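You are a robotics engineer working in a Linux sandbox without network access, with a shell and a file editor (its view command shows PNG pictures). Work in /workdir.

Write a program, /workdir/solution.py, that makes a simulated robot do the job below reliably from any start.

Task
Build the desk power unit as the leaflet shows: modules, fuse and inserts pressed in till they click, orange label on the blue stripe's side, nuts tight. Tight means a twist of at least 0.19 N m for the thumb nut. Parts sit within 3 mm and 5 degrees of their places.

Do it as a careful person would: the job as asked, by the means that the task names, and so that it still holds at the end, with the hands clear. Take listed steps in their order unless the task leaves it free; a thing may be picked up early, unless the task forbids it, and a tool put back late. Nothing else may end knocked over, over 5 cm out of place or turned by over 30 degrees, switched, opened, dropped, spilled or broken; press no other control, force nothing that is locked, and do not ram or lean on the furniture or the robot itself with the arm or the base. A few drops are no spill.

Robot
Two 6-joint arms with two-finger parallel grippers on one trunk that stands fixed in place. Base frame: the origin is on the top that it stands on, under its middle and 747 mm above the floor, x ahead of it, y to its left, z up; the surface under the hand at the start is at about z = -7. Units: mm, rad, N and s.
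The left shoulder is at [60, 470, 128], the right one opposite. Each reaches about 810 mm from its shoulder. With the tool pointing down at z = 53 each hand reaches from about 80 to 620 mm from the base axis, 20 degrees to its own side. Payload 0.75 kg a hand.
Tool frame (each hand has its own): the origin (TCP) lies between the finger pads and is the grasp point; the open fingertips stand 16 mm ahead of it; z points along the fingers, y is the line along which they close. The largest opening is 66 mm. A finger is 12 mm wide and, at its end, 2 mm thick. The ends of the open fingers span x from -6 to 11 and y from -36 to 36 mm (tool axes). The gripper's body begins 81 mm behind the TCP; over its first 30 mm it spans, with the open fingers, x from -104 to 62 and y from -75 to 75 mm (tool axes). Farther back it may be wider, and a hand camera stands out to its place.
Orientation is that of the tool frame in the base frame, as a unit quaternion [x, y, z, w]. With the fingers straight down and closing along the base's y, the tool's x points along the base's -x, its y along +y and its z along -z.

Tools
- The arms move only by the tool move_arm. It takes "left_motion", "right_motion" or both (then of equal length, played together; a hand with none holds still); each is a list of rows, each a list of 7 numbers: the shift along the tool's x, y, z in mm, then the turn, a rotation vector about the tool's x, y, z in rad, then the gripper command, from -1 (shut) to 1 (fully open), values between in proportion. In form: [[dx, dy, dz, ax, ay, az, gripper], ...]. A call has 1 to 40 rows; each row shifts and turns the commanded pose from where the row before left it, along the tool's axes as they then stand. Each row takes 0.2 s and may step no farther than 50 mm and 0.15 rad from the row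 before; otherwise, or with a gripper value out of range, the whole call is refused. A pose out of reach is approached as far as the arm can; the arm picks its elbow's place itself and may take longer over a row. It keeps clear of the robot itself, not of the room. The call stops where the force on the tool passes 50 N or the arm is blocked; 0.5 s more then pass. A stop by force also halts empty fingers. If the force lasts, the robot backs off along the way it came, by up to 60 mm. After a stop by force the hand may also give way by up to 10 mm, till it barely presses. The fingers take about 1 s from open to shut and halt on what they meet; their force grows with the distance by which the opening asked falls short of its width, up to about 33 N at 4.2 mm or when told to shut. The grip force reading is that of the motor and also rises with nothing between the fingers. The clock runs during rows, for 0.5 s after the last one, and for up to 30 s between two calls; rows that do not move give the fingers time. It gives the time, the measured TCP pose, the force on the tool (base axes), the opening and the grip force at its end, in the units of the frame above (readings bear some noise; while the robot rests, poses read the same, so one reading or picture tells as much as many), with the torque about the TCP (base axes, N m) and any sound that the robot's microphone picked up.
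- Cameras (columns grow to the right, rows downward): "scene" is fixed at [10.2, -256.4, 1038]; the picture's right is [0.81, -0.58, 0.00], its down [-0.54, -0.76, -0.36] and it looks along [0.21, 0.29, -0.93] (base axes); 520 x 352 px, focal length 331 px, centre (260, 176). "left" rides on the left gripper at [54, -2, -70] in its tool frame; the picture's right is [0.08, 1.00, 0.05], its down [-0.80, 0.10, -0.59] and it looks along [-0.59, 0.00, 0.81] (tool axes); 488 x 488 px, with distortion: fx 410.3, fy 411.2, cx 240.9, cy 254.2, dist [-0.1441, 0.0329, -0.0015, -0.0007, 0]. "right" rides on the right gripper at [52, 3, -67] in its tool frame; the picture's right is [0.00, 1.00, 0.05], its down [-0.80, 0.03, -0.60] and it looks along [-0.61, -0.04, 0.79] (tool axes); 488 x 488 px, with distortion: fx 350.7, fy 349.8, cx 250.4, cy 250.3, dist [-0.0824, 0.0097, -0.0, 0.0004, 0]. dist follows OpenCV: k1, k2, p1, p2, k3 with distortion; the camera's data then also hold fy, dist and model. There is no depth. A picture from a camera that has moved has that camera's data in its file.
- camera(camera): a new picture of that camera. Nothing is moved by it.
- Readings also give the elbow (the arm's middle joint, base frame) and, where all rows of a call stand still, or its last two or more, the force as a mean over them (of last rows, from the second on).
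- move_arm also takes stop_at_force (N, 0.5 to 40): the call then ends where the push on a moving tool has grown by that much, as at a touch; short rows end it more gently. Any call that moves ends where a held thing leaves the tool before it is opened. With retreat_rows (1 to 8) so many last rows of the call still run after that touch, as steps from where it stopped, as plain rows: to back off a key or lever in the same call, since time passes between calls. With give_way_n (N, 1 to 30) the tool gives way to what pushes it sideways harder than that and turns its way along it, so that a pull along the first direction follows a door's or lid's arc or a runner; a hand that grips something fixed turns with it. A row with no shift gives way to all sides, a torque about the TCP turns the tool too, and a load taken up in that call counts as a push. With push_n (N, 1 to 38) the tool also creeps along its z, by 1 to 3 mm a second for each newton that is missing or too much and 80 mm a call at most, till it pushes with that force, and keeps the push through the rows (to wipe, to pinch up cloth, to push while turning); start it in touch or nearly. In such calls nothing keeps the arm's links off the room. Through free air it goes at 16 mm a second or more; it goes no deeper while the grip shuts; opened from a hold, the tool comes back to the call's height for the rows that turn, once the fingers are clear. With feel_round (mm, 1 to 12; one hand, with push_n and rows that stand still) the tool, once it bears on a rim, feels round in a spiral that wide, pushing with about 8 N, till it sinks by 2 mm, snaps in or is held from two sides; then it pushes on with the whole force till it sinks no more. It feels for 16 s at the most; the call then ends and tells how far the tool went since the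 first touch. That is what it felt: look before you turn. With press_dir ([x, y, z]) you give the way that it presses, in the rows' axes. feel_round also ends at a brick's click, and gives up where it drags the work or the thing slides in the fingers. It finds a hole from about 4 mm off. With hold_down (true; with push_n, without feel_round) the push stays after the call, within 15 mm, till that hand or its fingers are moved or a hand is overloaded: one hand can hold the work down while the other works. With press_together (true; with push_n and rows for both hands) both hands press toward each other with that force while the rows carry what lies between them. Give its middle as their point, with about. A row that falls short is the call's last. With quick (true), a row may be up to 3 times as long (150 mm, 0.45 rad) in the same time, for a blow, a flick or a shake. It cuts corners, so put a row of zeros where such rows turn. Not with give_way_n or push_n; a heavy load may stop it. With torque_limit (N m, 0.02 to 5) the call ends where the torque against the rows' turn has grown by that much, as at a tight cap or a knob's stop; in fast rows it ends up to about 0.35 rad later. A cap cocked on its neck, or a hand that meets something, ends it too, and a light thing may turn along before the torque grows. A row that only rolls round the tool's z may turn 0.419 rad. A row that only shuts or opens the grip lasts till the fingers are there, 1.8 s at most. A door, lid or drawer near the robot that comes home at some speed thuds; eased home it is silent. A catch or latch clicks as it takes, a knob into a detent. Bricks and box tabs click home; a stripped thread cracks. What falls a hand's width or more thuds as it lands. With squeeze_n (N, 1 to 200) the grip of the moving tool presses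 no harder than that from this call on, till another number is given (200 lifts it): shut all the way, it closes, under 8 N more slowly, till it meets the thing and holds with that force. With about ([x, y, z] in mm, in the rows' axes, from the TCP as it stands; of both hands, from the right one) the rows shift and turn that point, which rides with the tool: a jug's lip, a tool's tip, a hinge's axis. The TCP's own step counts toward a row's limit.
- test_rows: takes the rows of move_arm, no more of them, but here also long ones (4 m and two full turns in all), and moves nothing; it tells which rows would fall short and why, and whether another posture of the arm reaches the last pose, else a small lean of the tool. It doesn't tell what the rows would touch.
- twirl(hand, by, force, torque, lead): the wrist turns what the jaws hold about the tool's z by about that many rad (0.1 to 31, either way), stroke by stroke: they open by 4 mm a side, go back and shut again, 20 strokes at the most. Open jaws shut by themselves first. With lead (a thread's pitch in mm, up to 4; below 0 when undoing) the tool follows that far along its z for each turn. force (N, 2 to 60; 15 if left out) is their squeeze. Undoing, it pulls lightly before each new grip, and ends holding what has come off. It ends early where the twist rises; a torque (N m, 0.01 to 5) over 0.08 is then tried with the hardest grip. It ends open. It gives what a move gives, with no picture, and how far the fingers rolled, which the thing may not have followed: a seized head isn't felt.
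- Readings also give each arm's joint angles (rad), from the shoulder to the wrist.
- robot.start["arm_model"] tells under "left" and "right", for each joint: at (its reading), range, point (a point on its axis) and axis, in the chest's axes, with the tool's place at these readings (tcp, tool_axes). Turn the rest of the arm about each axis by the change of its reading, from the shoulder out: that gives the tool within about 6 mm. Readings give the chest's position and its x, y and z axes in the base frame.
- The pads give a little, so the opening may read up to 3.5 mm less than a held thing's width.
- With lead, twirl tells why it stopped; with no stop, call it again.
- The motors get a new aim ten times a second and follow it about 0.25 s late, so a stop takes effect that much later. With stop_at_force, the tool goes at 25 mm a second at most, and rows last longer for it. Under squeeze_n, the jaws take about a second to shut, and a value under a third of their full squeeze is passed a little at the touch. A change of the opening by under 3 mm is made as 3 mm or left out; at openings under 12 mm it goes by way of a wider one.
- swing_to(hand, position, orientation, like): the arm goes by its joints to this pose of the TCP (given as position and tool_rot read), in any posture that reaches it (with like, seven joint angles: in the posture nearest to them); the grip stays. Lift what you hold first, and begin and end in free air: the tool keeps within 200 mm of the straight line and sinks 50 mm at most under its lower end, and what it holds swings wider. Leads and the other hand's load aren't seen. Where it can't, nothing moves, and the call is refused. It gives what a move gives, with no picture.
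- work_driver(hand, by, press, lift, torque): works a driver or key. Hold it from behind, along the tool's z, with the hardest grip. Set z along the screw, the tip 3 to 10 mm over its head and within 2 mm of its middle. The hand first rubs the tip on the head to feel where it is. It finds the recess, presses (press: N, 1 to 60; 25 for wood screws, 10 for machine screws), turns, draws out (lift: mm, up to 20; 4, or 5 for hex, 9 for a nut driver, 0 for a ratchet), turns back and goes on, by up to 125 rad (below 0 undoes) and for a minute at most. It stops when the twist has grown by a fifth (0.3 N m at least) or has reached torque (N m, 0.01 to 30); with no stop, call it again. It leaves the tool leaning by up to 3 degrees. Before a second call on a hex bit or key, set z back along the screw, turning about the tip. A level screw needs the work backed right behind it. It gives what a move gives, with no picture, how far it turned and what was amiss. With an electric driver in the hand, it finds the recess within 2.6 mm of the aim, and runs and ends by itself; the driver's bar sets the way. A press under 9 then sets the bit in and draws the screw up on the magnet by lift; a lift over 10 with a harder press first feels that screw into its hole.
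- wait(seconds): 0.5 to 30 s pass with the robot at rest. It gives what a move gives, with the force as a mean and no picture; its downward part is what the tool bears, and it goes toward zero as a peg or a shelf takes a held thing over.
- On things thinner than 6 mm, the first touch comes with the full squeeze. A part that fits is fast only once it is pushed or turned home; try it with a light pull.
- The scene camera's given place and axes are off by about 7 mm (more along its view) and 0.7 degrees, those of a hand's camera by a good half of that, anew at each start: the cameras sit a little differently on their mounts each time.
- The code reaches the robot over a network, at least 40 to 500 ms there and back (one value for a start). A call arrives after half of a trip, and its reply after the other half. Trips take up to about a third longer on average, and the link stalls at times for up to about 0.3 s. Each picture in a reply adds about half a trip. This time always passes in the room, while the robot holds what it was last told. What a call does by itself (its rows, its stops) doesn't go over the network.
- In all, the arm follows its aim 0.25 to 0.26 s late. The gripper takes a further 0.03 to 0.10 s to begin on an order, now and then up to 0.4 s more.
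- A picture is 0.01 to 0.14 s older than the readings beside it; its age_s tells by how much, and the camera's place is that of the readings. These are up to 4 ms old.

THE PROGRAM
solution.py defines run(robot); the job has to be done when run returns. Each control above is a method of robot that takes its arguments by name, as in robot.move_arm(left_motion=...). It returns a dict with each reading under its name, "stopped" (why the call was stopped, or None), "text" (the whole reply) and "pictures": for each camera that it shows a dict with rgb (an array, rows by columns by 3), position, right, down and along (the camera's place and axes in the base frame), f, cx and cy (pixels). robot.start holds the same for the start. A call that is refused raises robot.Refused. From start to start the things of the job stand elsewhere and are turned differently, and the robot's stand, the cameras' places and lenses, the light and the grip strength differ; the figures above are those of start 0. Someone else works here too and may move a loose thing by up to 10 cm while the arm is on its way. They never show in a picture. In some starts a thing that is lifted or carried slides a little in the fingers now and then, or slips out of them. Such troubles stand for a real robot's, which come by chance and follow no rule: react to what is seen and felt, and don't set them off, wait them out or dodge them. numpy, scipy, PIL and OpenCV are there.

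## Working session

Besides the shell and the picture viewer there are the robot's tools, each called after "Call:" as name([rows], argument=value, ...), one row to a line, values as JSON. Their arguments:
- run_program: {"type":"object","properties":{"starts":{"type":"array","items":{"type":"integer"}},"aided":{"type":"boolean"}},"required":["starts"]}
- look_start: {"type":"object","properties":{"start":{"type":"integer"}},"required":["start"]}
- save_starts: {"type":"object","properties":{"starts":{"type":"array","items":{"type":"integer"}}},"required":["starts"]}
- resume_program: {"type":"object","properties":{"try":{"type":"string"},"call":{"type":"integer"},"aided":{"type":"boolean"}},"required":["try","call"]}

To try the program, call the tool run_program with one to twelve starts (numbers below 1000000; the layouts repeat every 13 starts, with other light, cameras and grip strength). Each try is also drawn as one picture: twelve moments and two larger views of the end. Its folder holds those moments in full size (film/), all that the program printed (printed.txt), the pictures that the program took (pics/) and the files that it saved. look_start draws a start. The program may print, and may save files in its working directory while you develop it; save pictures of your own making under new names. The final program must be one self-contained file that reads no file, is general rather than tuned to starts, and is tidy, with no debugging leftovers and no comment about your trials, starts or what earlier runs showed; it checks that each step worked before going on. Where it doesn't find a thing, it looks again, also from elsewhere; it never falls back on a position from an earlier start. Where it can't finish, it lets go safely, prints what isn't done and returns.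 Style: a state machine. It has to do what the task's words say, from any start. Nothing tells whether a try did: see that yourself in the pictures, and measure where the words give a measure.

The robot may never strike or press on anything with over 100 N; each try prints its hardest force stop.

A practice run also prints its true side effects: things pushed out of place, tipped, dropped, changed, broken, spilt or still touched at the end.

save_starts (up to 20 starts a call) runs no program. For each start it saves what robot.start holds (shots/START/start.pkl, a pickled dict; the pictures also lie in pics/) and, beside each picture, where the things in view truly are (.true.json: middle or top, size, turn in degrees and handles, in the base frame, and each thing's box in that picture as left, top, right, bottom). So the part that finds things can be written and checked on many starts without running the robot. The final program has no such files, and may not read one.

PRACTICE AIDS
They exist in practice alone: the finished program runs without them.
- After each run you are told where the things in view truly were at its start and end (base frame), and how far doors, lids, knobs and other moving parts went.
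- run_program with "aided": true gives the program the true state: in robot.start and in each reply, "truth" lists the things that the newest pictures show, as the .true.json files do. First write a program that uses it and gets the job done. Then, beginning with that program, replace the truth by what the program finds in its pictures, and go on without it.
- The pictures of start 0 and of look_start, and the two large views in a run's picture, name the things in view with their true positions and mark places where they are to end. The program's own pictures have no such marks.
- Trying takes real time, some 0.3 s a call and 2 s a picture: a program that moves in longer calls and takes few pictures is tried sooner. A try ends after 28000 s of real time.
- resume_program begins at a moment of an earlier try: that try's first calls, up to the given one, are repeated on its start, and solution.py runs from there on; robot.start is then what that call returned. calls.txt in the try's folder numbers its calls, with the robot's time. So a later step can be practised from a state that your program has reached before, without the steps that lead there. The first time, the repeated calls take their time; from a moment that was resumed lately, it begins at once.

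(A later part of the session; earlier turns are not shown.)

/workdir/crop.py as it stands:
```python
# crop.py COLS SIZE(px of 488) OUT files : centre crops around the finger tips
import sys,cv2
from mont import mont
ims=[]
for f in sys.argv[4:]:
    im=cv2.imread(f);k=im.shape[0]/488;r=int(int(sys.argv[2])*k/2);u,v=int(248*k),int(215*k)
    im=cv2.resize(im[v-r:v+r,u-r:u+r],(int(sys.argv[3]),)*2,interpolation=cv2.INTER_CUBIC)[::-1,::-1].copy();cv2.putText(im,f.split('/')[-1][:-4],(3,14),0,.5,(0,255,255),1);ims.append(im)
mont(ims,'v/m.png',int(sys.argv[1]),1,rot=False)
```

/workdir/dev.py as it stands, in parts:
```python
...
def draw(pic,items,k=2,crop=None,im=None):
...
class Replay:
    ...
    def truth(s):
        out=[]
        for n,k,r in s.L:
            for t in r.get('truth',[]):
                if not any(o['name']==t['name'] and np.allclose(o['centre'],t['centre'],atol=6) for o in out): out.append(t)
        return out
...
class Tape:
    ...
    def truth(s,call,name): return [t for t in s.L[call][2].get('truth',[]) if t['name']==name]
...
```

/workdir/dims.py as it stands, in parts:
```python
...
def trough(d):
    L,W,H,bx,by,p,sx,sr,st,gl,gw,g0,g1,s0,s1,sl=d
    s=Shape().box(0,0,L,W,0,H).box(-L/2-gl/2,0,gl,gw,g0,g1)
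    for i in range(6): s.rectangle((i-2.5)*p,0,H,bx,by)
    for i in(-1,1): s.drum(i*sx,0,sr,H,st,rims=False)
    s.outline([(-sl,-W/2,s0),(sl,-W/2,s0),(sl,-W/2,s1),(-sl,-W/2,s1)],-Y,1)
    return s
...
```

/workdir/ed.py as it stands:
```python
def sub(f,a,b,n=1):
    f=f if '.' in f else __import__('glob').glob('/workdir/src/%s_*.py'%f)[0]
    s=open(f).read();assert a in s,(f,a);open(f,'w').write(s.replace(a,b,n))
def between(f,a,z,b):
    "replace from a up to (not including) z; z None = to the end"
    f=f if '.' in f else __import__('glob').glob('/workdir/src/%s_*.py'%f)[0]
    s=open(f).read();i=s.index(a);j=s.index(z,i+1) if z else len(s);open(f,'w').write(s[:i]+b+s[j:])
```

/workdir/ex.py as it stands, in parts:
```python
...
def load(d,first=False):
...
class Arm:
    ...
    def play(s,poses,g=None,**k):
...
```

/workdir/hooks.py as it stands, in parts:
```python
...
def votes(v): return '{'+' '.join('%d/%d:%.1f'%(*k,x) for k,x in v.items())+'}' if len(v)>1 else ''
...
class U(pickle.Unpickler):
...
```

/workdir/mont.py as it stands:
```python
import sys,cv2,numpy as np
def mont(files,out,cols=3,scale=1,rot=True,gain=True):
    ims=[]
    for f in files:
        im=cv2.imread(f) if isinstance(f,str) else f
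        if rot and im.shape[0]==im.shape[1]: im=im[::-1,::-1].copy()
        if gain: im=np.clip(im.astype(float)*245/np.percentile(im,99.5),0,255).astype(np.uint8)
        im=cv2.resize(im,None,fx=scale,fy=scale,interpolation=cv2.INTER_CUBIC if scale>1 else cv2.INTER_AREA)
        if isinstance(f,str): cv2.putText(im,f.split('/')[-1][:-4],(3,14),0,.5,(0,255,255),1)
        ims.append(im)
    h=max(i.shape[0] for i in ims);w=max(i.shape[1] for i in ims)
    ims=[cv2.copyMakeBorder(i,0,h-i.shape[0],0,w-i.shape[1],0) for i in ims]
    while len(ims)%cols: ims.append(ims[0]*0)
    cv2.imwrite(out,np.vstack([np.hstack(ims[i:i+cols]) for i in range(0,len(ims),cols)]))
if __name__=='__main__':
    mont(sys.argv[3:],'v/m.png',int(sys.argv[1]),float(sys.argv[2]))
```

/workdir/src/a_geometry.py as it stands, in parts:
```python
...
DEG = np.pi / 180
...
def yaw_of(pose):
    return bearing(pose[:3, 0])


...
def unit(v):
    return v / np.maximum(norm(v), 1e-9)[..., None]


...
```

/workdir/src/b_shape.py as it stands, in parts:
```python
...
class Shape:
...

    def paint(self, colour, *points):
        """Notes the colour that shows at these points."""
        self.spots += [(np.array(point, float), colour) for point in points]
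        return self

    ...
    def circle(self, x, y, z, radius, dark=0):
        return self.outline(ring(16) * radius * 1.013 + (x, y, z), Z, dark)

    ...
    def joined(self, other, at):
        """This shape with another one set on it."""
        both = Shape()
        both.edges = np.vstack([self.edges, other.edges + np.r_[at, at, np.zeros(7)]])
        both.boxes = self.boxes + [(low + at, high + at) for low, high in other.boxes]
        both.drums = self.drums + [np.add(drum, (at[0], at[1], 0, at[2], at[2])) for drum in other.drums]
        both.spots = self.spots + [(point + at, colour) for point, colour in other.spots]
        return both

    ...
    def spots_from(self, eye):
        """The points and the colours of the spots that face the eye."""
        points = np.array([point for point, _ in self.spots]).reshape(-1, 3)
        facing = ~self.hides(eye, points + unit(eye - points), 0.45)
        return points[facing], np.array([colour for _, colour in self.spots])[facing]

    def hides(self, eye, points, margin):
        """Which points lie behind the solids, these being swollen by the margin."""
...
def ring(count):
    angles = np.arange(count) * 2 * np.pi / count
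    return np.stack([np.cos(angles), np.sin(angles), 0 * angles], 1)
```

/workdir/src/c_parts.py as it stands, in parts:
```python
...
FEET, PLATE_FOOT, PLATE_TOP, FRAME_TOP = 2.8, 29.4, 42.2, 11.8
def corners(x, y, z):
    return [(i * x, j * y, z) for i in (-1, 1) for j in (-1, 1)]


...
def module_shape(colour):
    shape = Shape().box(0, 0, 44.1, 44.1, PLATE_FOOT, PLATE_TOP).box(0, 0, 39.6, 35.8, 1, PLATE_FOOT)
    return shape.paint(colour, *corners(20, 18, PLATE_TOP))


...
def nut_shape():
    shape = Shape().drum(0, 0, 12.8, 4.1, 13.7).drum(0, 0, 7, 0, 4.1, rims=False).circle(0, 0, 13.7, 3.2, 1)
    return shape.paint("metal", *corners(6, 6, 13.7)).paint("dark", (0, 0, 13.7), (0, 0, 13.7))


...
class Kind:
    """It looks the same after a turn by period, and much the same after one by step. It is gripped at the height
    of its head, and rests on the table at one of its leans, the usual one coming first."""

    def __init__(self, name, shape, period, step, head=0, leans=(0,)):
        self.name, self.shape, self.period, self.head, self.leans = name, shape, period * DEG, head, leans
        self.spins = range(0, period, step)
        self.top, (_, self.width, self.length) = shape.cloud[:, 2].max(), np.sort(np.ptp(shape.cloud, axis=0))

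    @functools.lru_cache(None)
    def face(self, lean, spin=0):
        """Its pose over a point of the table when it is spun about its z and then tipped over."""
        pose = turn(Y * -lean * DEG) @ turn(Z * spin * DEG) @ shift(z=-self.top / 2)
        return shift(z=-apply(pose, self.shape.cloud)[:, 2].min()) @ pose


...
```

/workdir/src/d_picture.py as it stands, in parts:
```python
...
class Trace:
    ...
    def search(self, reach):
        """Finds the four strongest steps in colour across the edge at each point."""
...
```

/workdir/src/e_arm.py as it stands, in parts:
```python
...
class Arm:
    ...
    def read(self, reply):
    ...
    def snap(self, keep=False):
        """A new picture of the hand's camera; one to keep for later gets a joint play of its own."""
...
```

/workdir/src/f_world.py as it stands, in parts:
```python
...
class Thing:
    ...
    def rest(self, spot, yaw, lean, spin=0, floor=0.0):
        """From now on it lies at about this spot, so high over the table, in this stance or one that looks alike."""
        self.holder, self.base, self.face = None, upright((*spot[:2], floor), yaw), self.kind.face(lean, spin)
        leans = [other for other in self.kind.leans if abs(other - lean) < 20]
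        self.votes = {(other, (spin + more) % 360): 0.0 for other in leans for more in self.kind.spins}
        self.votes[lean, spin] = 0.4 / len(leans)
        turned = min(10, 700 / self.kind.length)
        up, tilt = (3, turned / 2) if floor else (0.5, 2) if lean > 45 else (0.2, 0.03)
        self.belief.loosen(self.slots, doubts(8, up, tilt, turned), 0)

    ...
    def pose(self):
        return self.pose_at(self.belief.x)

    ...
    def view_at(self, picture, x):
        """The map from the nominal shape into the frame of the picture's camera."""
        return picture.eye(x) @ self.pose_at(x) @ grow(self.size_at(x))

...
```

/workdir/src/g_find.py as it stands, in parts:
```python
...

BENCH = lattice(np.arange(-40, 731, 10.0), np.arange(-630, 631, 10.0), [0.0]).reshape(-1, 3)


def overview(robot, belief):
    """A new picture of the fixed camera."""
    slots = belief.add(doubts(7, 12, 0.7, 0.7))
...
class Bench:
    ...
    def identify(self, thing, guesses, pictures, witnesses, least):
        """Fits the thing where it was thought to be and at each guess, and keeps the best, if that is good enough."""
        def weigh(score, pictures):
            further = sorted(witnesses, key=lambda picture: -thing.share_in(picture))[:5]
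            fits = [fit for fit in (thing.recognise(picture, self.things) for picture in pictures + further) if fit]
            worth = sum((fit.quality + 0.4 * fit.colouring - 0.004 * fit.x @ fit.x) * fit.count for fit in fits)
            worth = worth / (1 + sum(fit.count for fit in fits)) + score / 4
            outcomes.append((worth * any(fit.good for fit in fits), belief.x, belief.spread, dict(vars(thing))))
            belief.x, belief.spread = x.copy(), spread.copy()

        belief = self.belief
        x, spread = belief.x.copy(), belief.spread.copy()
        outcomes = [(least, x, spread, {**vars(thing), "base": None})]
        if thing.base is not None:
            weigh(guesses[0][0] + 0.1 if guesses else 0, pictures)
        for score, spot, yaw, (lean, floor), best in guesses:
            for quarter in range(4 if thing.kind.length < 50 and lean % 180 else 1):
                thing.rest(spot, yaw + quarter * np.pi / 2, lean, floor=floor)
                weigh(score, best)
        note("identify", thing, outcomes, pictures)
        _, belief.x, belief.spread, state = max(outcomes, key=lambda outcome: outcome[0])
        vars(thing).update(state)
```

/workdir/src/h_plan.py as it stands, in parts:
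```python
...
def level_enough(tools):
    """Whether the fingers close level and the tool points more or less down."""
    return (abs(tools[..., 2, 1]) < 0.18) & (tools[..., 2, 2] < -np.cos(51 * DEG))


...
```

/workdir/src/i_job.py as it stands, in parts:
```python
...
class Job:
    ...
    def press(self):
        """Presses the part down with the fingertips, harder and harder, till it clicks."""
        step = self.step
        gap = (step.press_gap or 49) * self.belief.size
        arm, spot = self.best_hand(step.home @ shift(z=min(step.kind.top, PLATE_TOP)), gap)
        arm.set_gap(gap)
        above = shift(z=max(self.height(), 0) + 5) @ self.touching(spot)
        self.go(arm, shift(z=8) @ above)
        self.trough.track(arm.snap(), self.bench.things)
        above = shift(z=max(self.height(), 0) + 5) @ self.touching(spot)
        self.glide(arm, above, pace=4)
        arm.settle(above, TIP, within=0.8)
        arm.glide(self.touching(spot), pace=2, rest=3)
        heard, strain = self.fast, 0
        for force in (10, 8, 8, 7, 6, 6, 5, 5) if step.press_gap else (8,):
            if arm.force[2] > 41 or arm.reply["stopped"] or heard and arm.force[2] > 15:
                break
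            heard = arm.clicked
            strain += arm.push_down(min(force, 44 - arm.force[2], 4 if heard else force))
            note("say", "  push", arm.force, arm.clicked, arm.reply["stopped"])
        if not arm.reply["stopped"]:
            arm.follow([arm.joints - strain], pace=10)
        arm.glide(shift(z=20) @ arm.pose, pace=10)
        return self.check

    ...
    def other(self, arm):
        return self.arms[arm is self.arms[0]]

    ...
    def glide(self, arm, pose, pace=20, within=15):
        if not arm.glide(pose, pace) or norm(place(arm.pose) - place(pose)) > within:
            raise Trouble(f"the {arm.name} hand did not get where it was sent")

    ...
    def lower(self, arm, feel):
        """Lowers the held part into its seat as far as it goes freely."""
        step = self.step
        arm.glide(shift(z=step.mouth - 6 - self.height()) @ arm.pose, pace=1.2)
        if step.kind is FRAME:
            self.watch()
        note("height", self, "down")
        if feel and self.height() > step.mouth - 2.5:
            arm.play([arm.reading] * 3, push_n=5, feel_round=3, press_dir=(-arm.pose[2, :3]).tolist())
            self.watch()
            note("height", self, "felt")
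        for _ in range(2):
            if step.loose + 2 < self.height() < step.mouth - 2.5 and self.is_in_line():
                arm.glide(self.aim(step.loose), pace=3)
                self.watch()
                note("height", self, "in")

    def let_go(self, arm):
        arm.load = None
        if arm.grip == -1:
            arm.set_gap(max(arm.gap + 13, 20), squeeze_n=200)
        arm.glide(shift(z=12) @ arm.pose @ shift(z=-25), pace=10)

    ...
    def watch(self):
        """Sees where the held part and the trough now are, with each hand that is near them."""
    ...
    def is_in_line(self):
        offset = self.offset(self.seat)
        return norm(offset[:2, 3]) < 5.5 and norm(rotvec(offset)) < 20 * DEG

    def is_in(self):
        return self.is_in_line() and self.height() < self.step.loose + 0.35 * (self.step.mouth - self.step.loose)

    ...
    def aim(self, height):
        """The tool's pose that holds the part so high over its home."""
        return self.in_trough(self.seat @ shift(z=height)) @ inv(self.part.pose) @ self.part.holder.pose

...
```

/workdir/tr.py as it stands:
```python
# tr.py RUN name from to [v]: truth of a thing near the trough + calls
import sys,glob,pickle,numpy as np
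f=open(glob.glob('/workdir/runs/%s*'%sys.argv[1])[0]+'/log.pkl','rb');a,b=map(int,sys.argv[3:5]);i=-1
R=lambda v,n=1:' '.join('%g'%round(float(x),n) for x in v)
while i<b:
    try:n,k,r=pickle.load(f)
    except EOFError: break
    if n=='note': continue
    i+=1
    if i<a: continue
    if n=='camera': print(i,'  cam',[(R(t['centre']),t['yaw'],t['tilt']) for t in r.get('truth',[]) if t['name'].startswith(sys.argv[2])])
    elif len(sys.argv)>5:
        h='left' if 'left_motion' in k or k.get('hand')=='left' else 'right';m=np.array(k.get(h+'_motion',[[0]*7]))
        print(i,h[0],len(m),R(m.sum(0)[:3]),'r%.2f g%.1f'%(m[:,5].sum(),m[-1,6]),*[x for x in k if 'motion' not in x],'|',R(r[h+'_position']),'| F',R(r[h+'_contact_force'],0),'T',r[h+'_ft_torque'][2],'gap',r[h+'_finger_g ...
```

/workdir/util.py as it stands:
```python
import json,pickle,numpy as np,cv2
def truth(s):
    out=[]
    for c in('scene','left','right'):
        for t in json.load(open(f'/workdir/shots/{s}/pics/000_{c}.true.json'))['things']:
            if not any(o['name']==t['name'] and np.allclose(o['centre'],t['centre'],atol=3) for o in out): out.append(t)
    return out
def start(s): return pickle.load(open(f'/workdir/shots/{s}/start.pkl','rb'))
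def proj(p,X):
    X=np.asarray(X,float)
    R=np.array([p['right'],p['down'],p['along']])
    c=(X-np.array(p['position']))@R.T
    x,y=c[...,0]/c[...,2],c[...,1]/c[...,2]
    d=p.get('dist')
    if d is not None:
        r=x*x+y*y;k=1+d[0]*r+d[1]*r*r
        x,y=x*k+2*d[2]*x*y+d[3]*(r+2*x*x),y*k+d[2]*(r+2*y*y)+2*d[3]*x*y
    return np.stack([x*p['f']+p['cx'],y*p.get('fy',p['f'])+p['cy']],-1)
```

View /workdir/v/m.png

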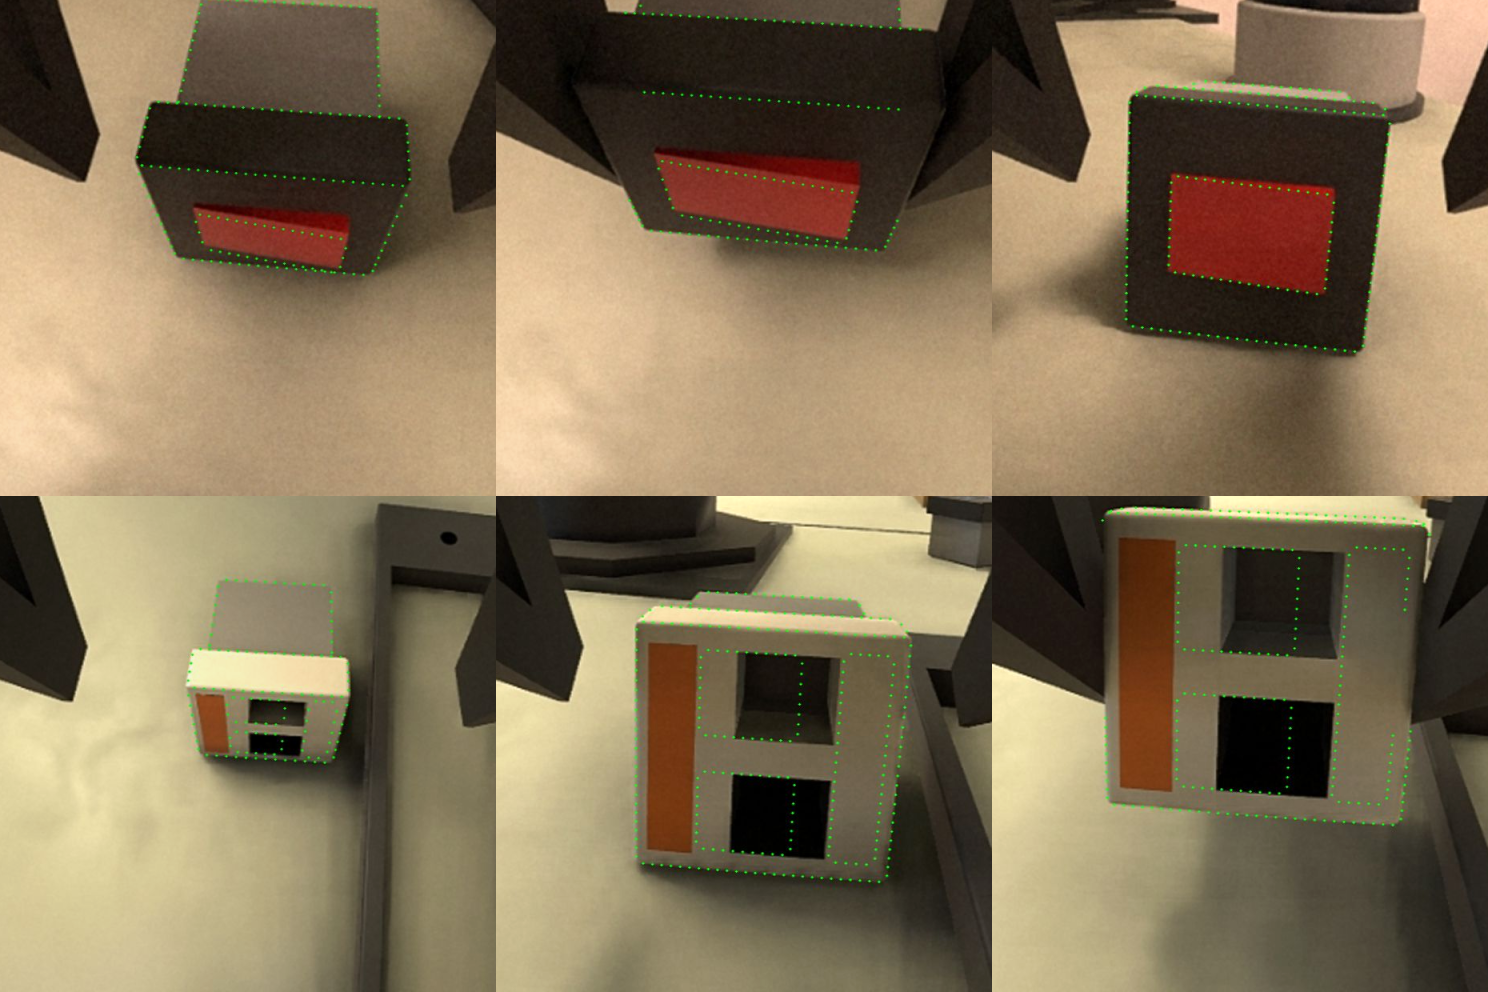

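```bash
cd /workdir && grep -h '#63[0-6]\|#65[0-6]\|#67[0-9]' runs/027_start52/out.txt | grep thumb; python tr.py 027_start52 thumb 628 676 | cut -c1-90; python tr.py 027_start54 x 174 184 v | cut -c1-150; python tr.py 027_start51 'fuse c' 492 522 v | cut -c1-130; d=runs/027_start52; python crop.py 5 200 390 $d/f0630.jpg $d/f0636.jpg $d/f0656.jpg $(ls $d/f067*.jpg | head -3 | tail -2)
```

```text
   #630 thumb nut q0.60 c1.00 x0.4 n41  
   #636 thumb nut q0.42 c0.29 x0.7 n33  BAD
   #656 thumb nut q0.46 c0.24 x0.6 n32  BAD
   #675 thumb nut q0.41 c0.52 x0.5 n32  
   #679 thumb nut q0.59 c0.84 x0.8 n32  
628   cam [('367 128 51', 89.0, 0), ('73 -252 0', -60.0, 0)]
630   cam [('367 128 51', 89.0, 0), ('73 -252 0', -60.0, 0)]
636   cam [('367 128 51', 89.0, 0), ('73 -253 23', -61.0, 0)]
639   cam [('367 128 51', 89.0, 0), ('67 -259 23', -61.0, 0)]
644   cam [('367 128 51', 89.0, 0), ('65 -257 0', -61.0, 0)]
647   cam [('367 128 51', 89.0, 0), ('65 -257 0', -61.0, 0)]
649   cam [('367 128 51', 89.0, 0), ('65 -257 0', -61.0, 0)]
656   cam [('367 128 51', 89.0, 0), ('64 -258 23', -62.0, 1)]
659   cam [('367 128 51', 89.0, 0), ('65 -257 22', -62.0, 1)]
664   cam [('367 128 51', 89.0, 0), ('66 -259 0', -62.0, 0)]
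667   cam [('367 128 51', 89.0, 0), ('66 -259 0', -62.0, 0)]
669   cam [('367 128 51', 89.0, 0), ('66 -259 0', -62.0, 0)]
675   cam [('367 128 51', 89.0, 0), ('65 -260 23', -62.0, 0)]
174 l 4 -0.1 0.9 -0 r0.00 g0.1 | 373.5 9.7 71.8 | F -6 8 2 T 0.04 gap 36.4  
175 l 4 -0.1 0.9 -0 r-0.01 g0.1 | 374 8.8 71.6 | F -1 1 6 T 0.05 gap 36.8  
176 l 4 1.4 -0.6 -0 r0.01 g0.1 | 373.9 9.1 71.7 | F -4 4 4 T 0.04 gap 36.8  
177 l 8 1.4 1.9 4.8 r-0.01 g0.1 | 374.6 8.1 71.8 | F 2 -4 14 T 0.0 gap 36.8  
178 l 12 11.1 -2.5 15.5 r0.00 g0.1 | 374 8.8 71.2 | F 4 -7 21 T 0.04 gap 36.8  
179 l 10 7.3 -2.2 12.4 r0.00 g0.1 | 373.7 8.7 71.1 | F 2 -8 26 T 0.19 gap 36.8  
180 l 10 7.1 -2.3 12.4 r0.00 g0.1 | 373.3 8.5 71 | F -2 -2 34 T 0.19 gap 35.7  snap
181 l 8 3.5 -1.2 6.2 r0.00 g0.1 | 373.7 8.5 71.1 | F -2 4 1 T 0.0 gap 36.3 : the force on the tool passed its limit a 
182 l 6 -3.8 2.3 -27.1 r-0.00 g0.1 | 372.5 10 83.6 | F 0 -2 -5 T -0.03 gap 36.4  
183 l 1 -0 0 0 r-0.00 g0.4 | 372.4 10.1 83.6 | F -0 -1 -4 T -0.03 gap 44.5  
184 l 4 5 0.6 -5.7 r-0.01 g0.4 | 375.9 13.6 93.2 | F 10 -14 1 T -0.01 gap 44.5  
492 r 12 -7.4 -0.5 6.7 r-0.00 g-1.0 | 324.3 116.5 81 | F -3 -4 8 T -0.17 gap 16.2  
493 r 2 -0 -0 0 r0.00 g-1.0 push_n feel_round press_dir | 324.4 116.4 76 | F -1 -2 2 T 0.13 gap 16.2 ): it sank and bears again, o
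494   cam [('331 118 55', -160.0, 1)]
495 r 8 -10.8 -0.3 11.1 r-0.00 g-1.0 | 324.4 116.5 76 | F -6 -17 10 T -0.23 gap 16.2  
496   cam [('332 118 55', -160.0, 1)]
497 r 8 -11 1 8.1 r-0.00 g-1.0 | 325 116.8 75 | F -7 -18 16 T -0.27 gap 15.8  
498   cam [('332 118 54', -159.0, 0)]
499 r 13 26.8 -0.2 -21.8 r0.02 g-1.0 | 326.1 116.5 75.8 | F -0 -1 -2 T 0.17 gap 15.8  
500   cam [('332 118 55', -159.0, 2)]
501 r 8 5.1 -2.3 -7.3 r-0.01 g-1.0 | 325.4 116.2 77.3 | F 3 5 -4 T 0.17 gap 15.8  
502   cam [('332 118 57', -159.0, 2)]
503 r 12 4.8 -0.4 -4.8 r0.01 g-1.0 | 324.2 116.5 83.5 | F 3 8 -3 T 0.14 gap 15.8  
504 r 5 1 0.4 -0 r-0.00 g-1.0 | 325.7 116.5 85.2 | F 2 12 -2 T -0.01 gap 15.8  
505 r 5 -1.6 -0.6 -0 r-0.00 g-1.0 | 324.1 116.1 84.3 | F 2 5 -4 T 0.15 gap 15.8  
506 r 5 2 -0.9 -0 r0.01 g-1.0 | 323.8 116.7 84.4 | F 2 8 -3 T -0.13 gap 15.8  
507   cam [('330 118 64', -159.0, 1)]
508 r 4 0.6 0.2 -0 r-0.01 g-1.0 | 324.8 117.6 85.9 | F 2 10 -4 T -0.01 gap 15.8  
509 r 6 -2.5 1.3 -0 r0.01 g-1.0 | 323.9 117.1 84.7 | F 3 14 -3 T 0.06 gap 15.8  
510 r 4 0.5 0.8 -0 r0.00 g-1.0 | 324.3 114.2 84.5 | F 1 2 -4 T 0.03 gap 15.8  
511 r 6 1.8 -3 -0 r0.00 g-1.0 | 323.8 117.8 86 | F 2 9 -2 T -0.2 gap 15.8  
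512 r 16 -22.3 1.4 17.7 r-0.02 g-1.0 | 323.6 117.5 82 | F -2 -4 7 T -0.2 gap 15.8  
513 r 2 0 -0 0 r-0.00 g-1.0 push_n feel_round press_dir | 324.7 116.6 76.2 | F -1 -2 3 T 0.1 gap 15.8 ): it sank and bears again, 
514   cam [('332 118 55', -159.0, 0)]
515 r 8 -11.6 0.6 11.3 r-0.01 g-1.0 | 324.8 116.9 76.3 | F -7 -15 10 T -0.05 gap 15.8  
516   cam [('332 118 55', -159.0, 0)]
517 r 8 -11.3 0 8.2 r0.00 g-1.0 | 325.5 117.5 68 | F -6 -7 15 T -0.23 gap 15.8  
518   cam [('332 119 47', -159.0, 2)]
519 r 1 0 0 0 r0.00 g-0.1 squeeze_n | 325.6 117.5 68 | F 0 1 0 T -0.04 gap 29.0  
520 r 8 19.8 -0.6 -42.9 r0.01 g-0.1 | 310.2 106.9 78.9 | F 4 13 -3 T 0.17 gap 29.0  
521 l 1 0 0 0 r-0.00 g0.4 | 301.1 411.9 238.1 | F -1 -0 -2 T -0.04 gap 44.6  
522 r 31 303.6 112.7 -140.7 r3.51 g-0.1 | 301.5 -410.4 242 | F 0 1 -4 T 0.02 gap 29.0  
```

View /workdir/v/m.png

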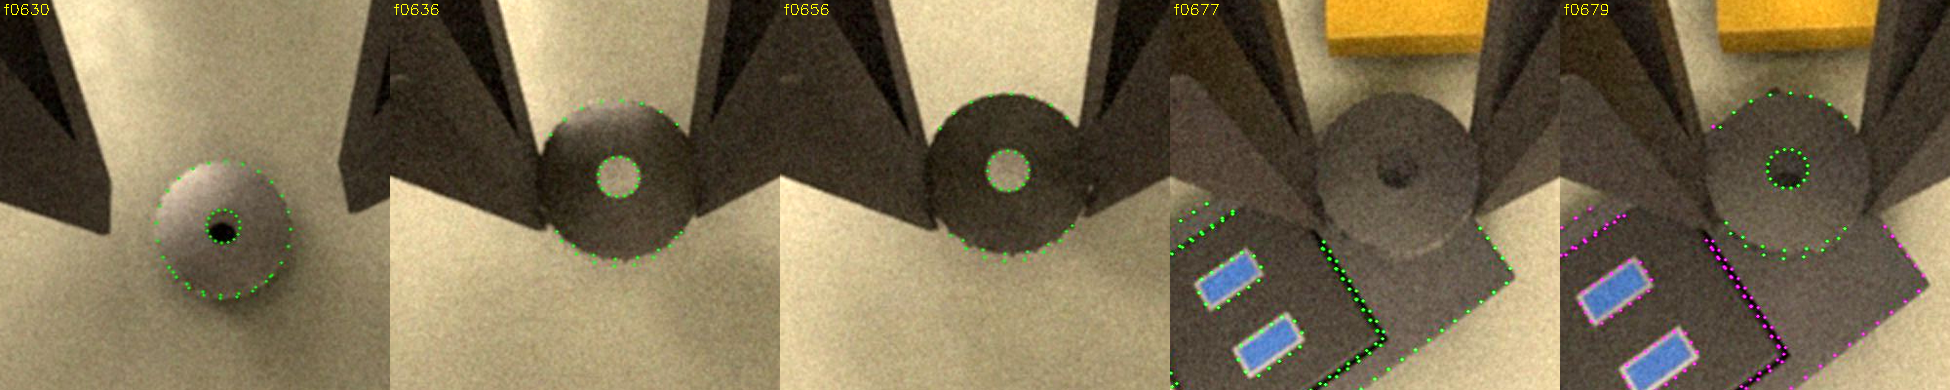

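```bash
cd /workdir && grep -h "out of reach" runs/027_*/out.txt | cut -c1-220; grep -v 'socket tr' runs/027_start58/out.txt | sed -n '/^== choose network insert call 408/,/^== relay/p' | cut -c1-190; cat > e2.py <<'E'
from ed import *
sub('c','''    return shape.paint(colour, *corners(20, 18, PLATE_TOP))
''','''    shape.paint(colour, *(ring(4) * 22.05 + Z * 36), upward=True)
    shape.paint("grey", *(ring(4) * (19.8, 17.9, 0) + Z * 12), *corners(12, 10, 1), upward=True)
    return shape.paint(colour, *corners(20, 18, PLATE_TOP))
''')
sub('b','''    def paint(self, colour, *points):
        """Notes the colour that shows at these points."""
        self.spots += [(np.array(point, float), colour) for point in points]
''','''    def paint(self, colour, *points, upward=False):
        """Notes the colour that shows at these points; with upward, only when the shape's top is turned away."""
        self.spots += [(np.array(point, float), colour, upward) for point in points]
''')
sub('b','[(point + at, colour) for point, colour in other.spots]','[(point + at, colour, False) for point, colour, upward in other.spots if not upward]')
sub('b','''        points = np.array([point for point, _ in self.spots]).reshape(-1, 3)
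        facing = ~self.hides(eye, points + unit(eye - points), 0.45)
        return points[facing], np.array([colour for _, colour in self.spots])[facing]
''','''        spots = [(point, colour) for point, colour, upward in self.spots if not upward or unit(eye)[2] < 0.5]
        points = np.array([point for point, _ in spots]).reshape(-1, 3)
        facing = ~self.hides(eye, points + unit(eye - points), 0.45)
        return points[facing], np.array([colour for _, colour in spots])[facing]
''')
sub('c','.circle(0, 0, 13.7, 3.2, 1)','.circle(0, 0, 13.7, 3.2)')
sub('c','''        self.name, self.shape, self.period, self.head, self.leans = name, shape, period * DEG, head, leans
        self.spins = range(0, period, step)
''','''        self.name, self.shape, self.head, self.leans = name, shape, head, leans
        self.period, self.step = period * DEG, step
''')
sub('c','''    @functools.lru_cache(None)
    def face(''','''    def alike(self, lean, spin):
        """The leans and spins in which it looks much the same as in these."""
        step = min(self.step, 90) if lean > 45 and self.length < 60 else self.step
        leans = {lean, *(other for other in self.leans if abs(other - lean) < 20)}
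        return [(other, (spin + more) % 360) for other in leans for more in range(0, round(self.period / DEG), step)]

    @functools.lru_cache(None)
    def face(''')
between('f','        leans = [other for other','        turned = min','''        self.votes = {stance: 0.3 * (stance[1] == spin) for stance in self.kind.alike(lean, spin)}
        self.votes[lean, spin] += 0.1
''')
between('g','            for quarter in range(4 if','        note("identify"','''            quarters = range(0, 360 if thing.kind.length < 60 else 1, 90)
            stances = [(yaw + quarter * DEG, lean, 0) for quarter in quarters if lean % 180 or not quarter]
            stances += [(yaw - spin * DEG, ASKEW, spin) for spin in quarters if floor and not lean and quarters[-1]]
            for stance in stances:
                thing.rest(spot, *stance, floor)
                weigh(score, best)
''')
sub('g','''.reshape(-1, 3)


def overview''','''.reshape(-1, 3)
ASKEW = 28


def overview''')
sub('h','-np.cos(51 * DEG)','-np.cos(53 * DEG)')
sub('i','''            if arm.force[2] > 41 or arm.reply["stopped"] or heard and arm.force[2] > 15:''','''            if arm.force[2] > (15 if heard else 28 if arm.clicked else 41) or arm.reply["stopped"]:''')
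between('i','        if feel and self.height() > step.mouth - 2.5:','    def let_go(','''        before = step.mouth
        for push in (5, 7, 9, 11):
            height = self.height()
            stuck, before = height > before - 2.5, height
            if height < step.loose + 2 or not self.is_in_line() or stuck and (self.is_in() or not feel):
                return
            if stuck:
                arm.play([arm.reading] * 3, push_n=push, feel_round=3, press_dir=(-arm.pose[2, :3]).tolist())
            else:
                arm.glide(self.aim(step.loose), pace=3)
            self.watch()
            feel = self.height() < step.mouth - 2.5
            note("height", self, "felt" if stuck else "in")

''')
E
python e2.py; cat > t4.py <<'E'
# re-run the searches of a stretch of a run: t4.py RUN state_call cam_from cam_to
from dev import *
import sys,dev
def note(tag,o,out,*g):
    if tag=='identify':
        out=sorted(out,key=lambda x:-x[0])
        print('  ',*['%.2f'%w+('' if v['base'] is None else '@%d,%d,%d y%d %s'%(*v['base'][:3,3],yaw_of(v['base'])*57.3,hooks.votes(v['votes']) if i==0 and len(v['votes'])>1 else max(v['votes'],key=v['votes'].get))) for i,(w,_,_,v) in enumerate(out[:4])],sep=' | ')
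dev.note=note
T=Tape(sys.argv[1]);ims=[]
for spec in sys.argv[2:]:
    a,b=map(int,spec.split('-'));n,_,p=[x for x in T.states if x[0]<=a][-1];hooks.G=vars(dev);hooks.R=T;j=hooks.U(open(p,'rb')).load();pics=[]
    for t in j.bench.things:
        if t is not j.trough: t.shape=t.kind.shape
    j.trough.shape.spots=[(*s,False)[:3] for s in j.trough.shape.spots]
    for i in range(n+1,b+1):
        nm,k,r=T.L[i];T.now=r
        for arm in j.arms:
            if arm.name+'_motion' in k: arm.read(r)
            if k.get('camera')==arm.name: pics.append(arm.snap(True))
    j.part.base=None;t0=time.time();j.bench.search([j.part],pics,True,j.floors)
    tr=T.truth(b,j.part.kind.name);print(spec,'%.0fs'%(time.time()-t0),[(t['centre'],t['yaw'],t['tilt']) for t in tr],j.part.base is not None and np.arccos(j.part.pose[2,2])/DEG)
    if j.part.base is not None:
        pic=max(pics,key=j.part.share_in);ims.append(draw(pic,[(j.part.shape,j.part.view_at(pic,j.belief.x))],crop=170))
mont(ims,'v/m.png',6,1)
E
python t4.py 027_start1002 92-95 99-108 235-243 && cp v/m.png v/a.png; python t4.py 027_start1006 397-404 404-407 502-510; python mont.py 1 1 v/a.png v/m.png
```

```text
   ! 434   ["right hand out of reach, approached as far as the arm can: row 3 (row 3: the arm would meet the robot's body; short by 5.0 mm and 0.0 rad)"]
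   ! 435   ["right hand out of reach, approached as far as the arm can: row 3 (row 3: the arm would meet the robot's body; short by 3.0 mm and 0.0 rad)"]
   ! 362   ["right hand out of reach, approached as far as the arm can: row 4 (row 4: the arm would meet the robot's body; short by 13.0 mm and 0.052 rad)"]
== choose network insert call 408 t830 cpu75
== plan network insert call 408 t830 cpu75
  leg right pitch -4 cost 10.9 [ 338.3 -383.6   12.2] sq None (array([ 310., -360.]), np.float64(1.5707963267948966), 85, 0)
== inspect network insert call 408 t830 cpu77
   id | network insert | 0.89 | 0.86@600,-227,0 y-2 l85  | 0.77@600,-227,0 y-92 l85 
   #411 network i q0.62 c1.00 x1.4 n24  
== plan network insert call 411 t838 cpu78
== hunt network insert call 411 t838 cpu78
   id | network insert | 0.95 | 0.83@608,-216,0 y114 l85  | 0.79@608,-216,0 y-65 l85 
   #418 network i q0.62 c1.00 x1.4 n24  
   id | network insert | 0.95 | 0.92@617,-224,0 y-155 l85  | 0.91@617,-224,0 y114 l85 
   #424 network i q0.62 c1.00 x1.4 n24  
   id | network insert | 0.95 | 0.94@620,-217,0 y-8 l85  | 0.91@620,-217,0 y171 l85 
   #439 network i q0.62 c1.00 x1.4 n24  
   id | network insert | 0.95 | 0.74@631,464,0 y0 l180  | 0.73@623,497,0 y-90 l180 
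   #456 network i q0.62 c1.00 x1.4 n24  
   id | network insert | 1.00@620,-217,0 y-8 l85 {85/0:6.4 85/90:5.5 85/180:5.3 85/270:4.9} | 0.89@620,-217,0 y171 l85  | 0.77@620,-217,0 y-98 l85 
   #456 network i q0.56 c0.81 x0.7 n21  
== plan network insert call 456 t956 cpu91
  leg right pitch -25 cost 27.9 [ 620.  -217.9   13.1]  None (array([ 310., -360.]), np.float64(1.5707963267948966), 85, 0)
== inspect network insert call 456 t956 cpu93
   id | network insert | 1.17@620,-217,0 y-8 l85 {85/0:11.0 85/90:8.4 85/180:9.1 85/270:8.4} | 1.16@633,-215,0 y0 l85  | 0.88@633,-215,0 y180 l85 
   #460 network i q0.72 c0.89 x1.7 n60  
== pick network insert call 460 t974 cpu95
   #462 network i q0.78 c0.99 x0.7 n103 {85/0:17.8 85/90:12.0 85/180:14.8 85/270:12.3} 
gap 18.4 24.306553282815756 [ 1.6 -0.6  1.   0.   0.  -0. ]
   #468 network i q0.51 c0.76 x2.2 n79  
== relay network insert call 468 t988 cpu95
   | 0.79@128,59,0 y118 {180/0:3.2 180/90:3.6 180/180:2.8 180/270:3.2} | 0.75
92-95 1s [([118.0, 51.0, 18.0], 30.0, 85)] 177.3893243375699
   | 1.01@123,57,0 y-156 {180/0:10.1 180/90:7.4 180/180:9.8 180/270:7.4} | 0.95@267,70,0 y-117 (180, 0) | 0.75
99-108 2s [([118.0, 51.0, 18.0], 30.0, 85)] 179.0866967393947
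   | 1.29@196,171,0 y-136 {180/0:14.0 180/90:10.6 180/180:13.6 180/270:10.6} | 1.18@196,206,0 y-48 (180, 90) | 0.86@224,136,0 y130 (180, 0) | 0.75
235-243 4s [([194.0, 166.0, 17.0], 46.0, 175)] 178.39565626566014
   | 1.25@203,220,0 y90 {84/0:12.0 84/90:9.7 84/180:14.4 84/270:9.7} | 1.19@204,192,0 y92 (84, 180) | 0.94@204,222,0 y0 (180, 0) | 0.89@203,220,0 y0 (84, 270)
397-404 7s [([200.0, 220.0, 16.0], -84.0, 85)] 84.31974633706713
   | 0.99@202,218,0 y95 {84/0:4.4 84/90:3.2 84/180:6.2 84/270:3.2} | 0.75 | 0.00@202,218,0 y-174 (84, 0) | 0.00@202,218,0 y-84 (84, 0)
404-407 3s [([200.0, 220.0, 16.0], -84.0, 85)] 84.63199777642464
   | 1.08@377,-9,52 y0 {180/0:4.0 180/90:4.0 180/180:3.6 180/270:4.0} | 1.07@367,115,12 y180 (180, 270) | 0.98@372,118,24 y180 (180, 0) | 0.96@377,123,40 y180 (180, 0)
502-510 12s [([359.0, 72.0, 52.0], -95.0, 38)] 176.82125961250168
```

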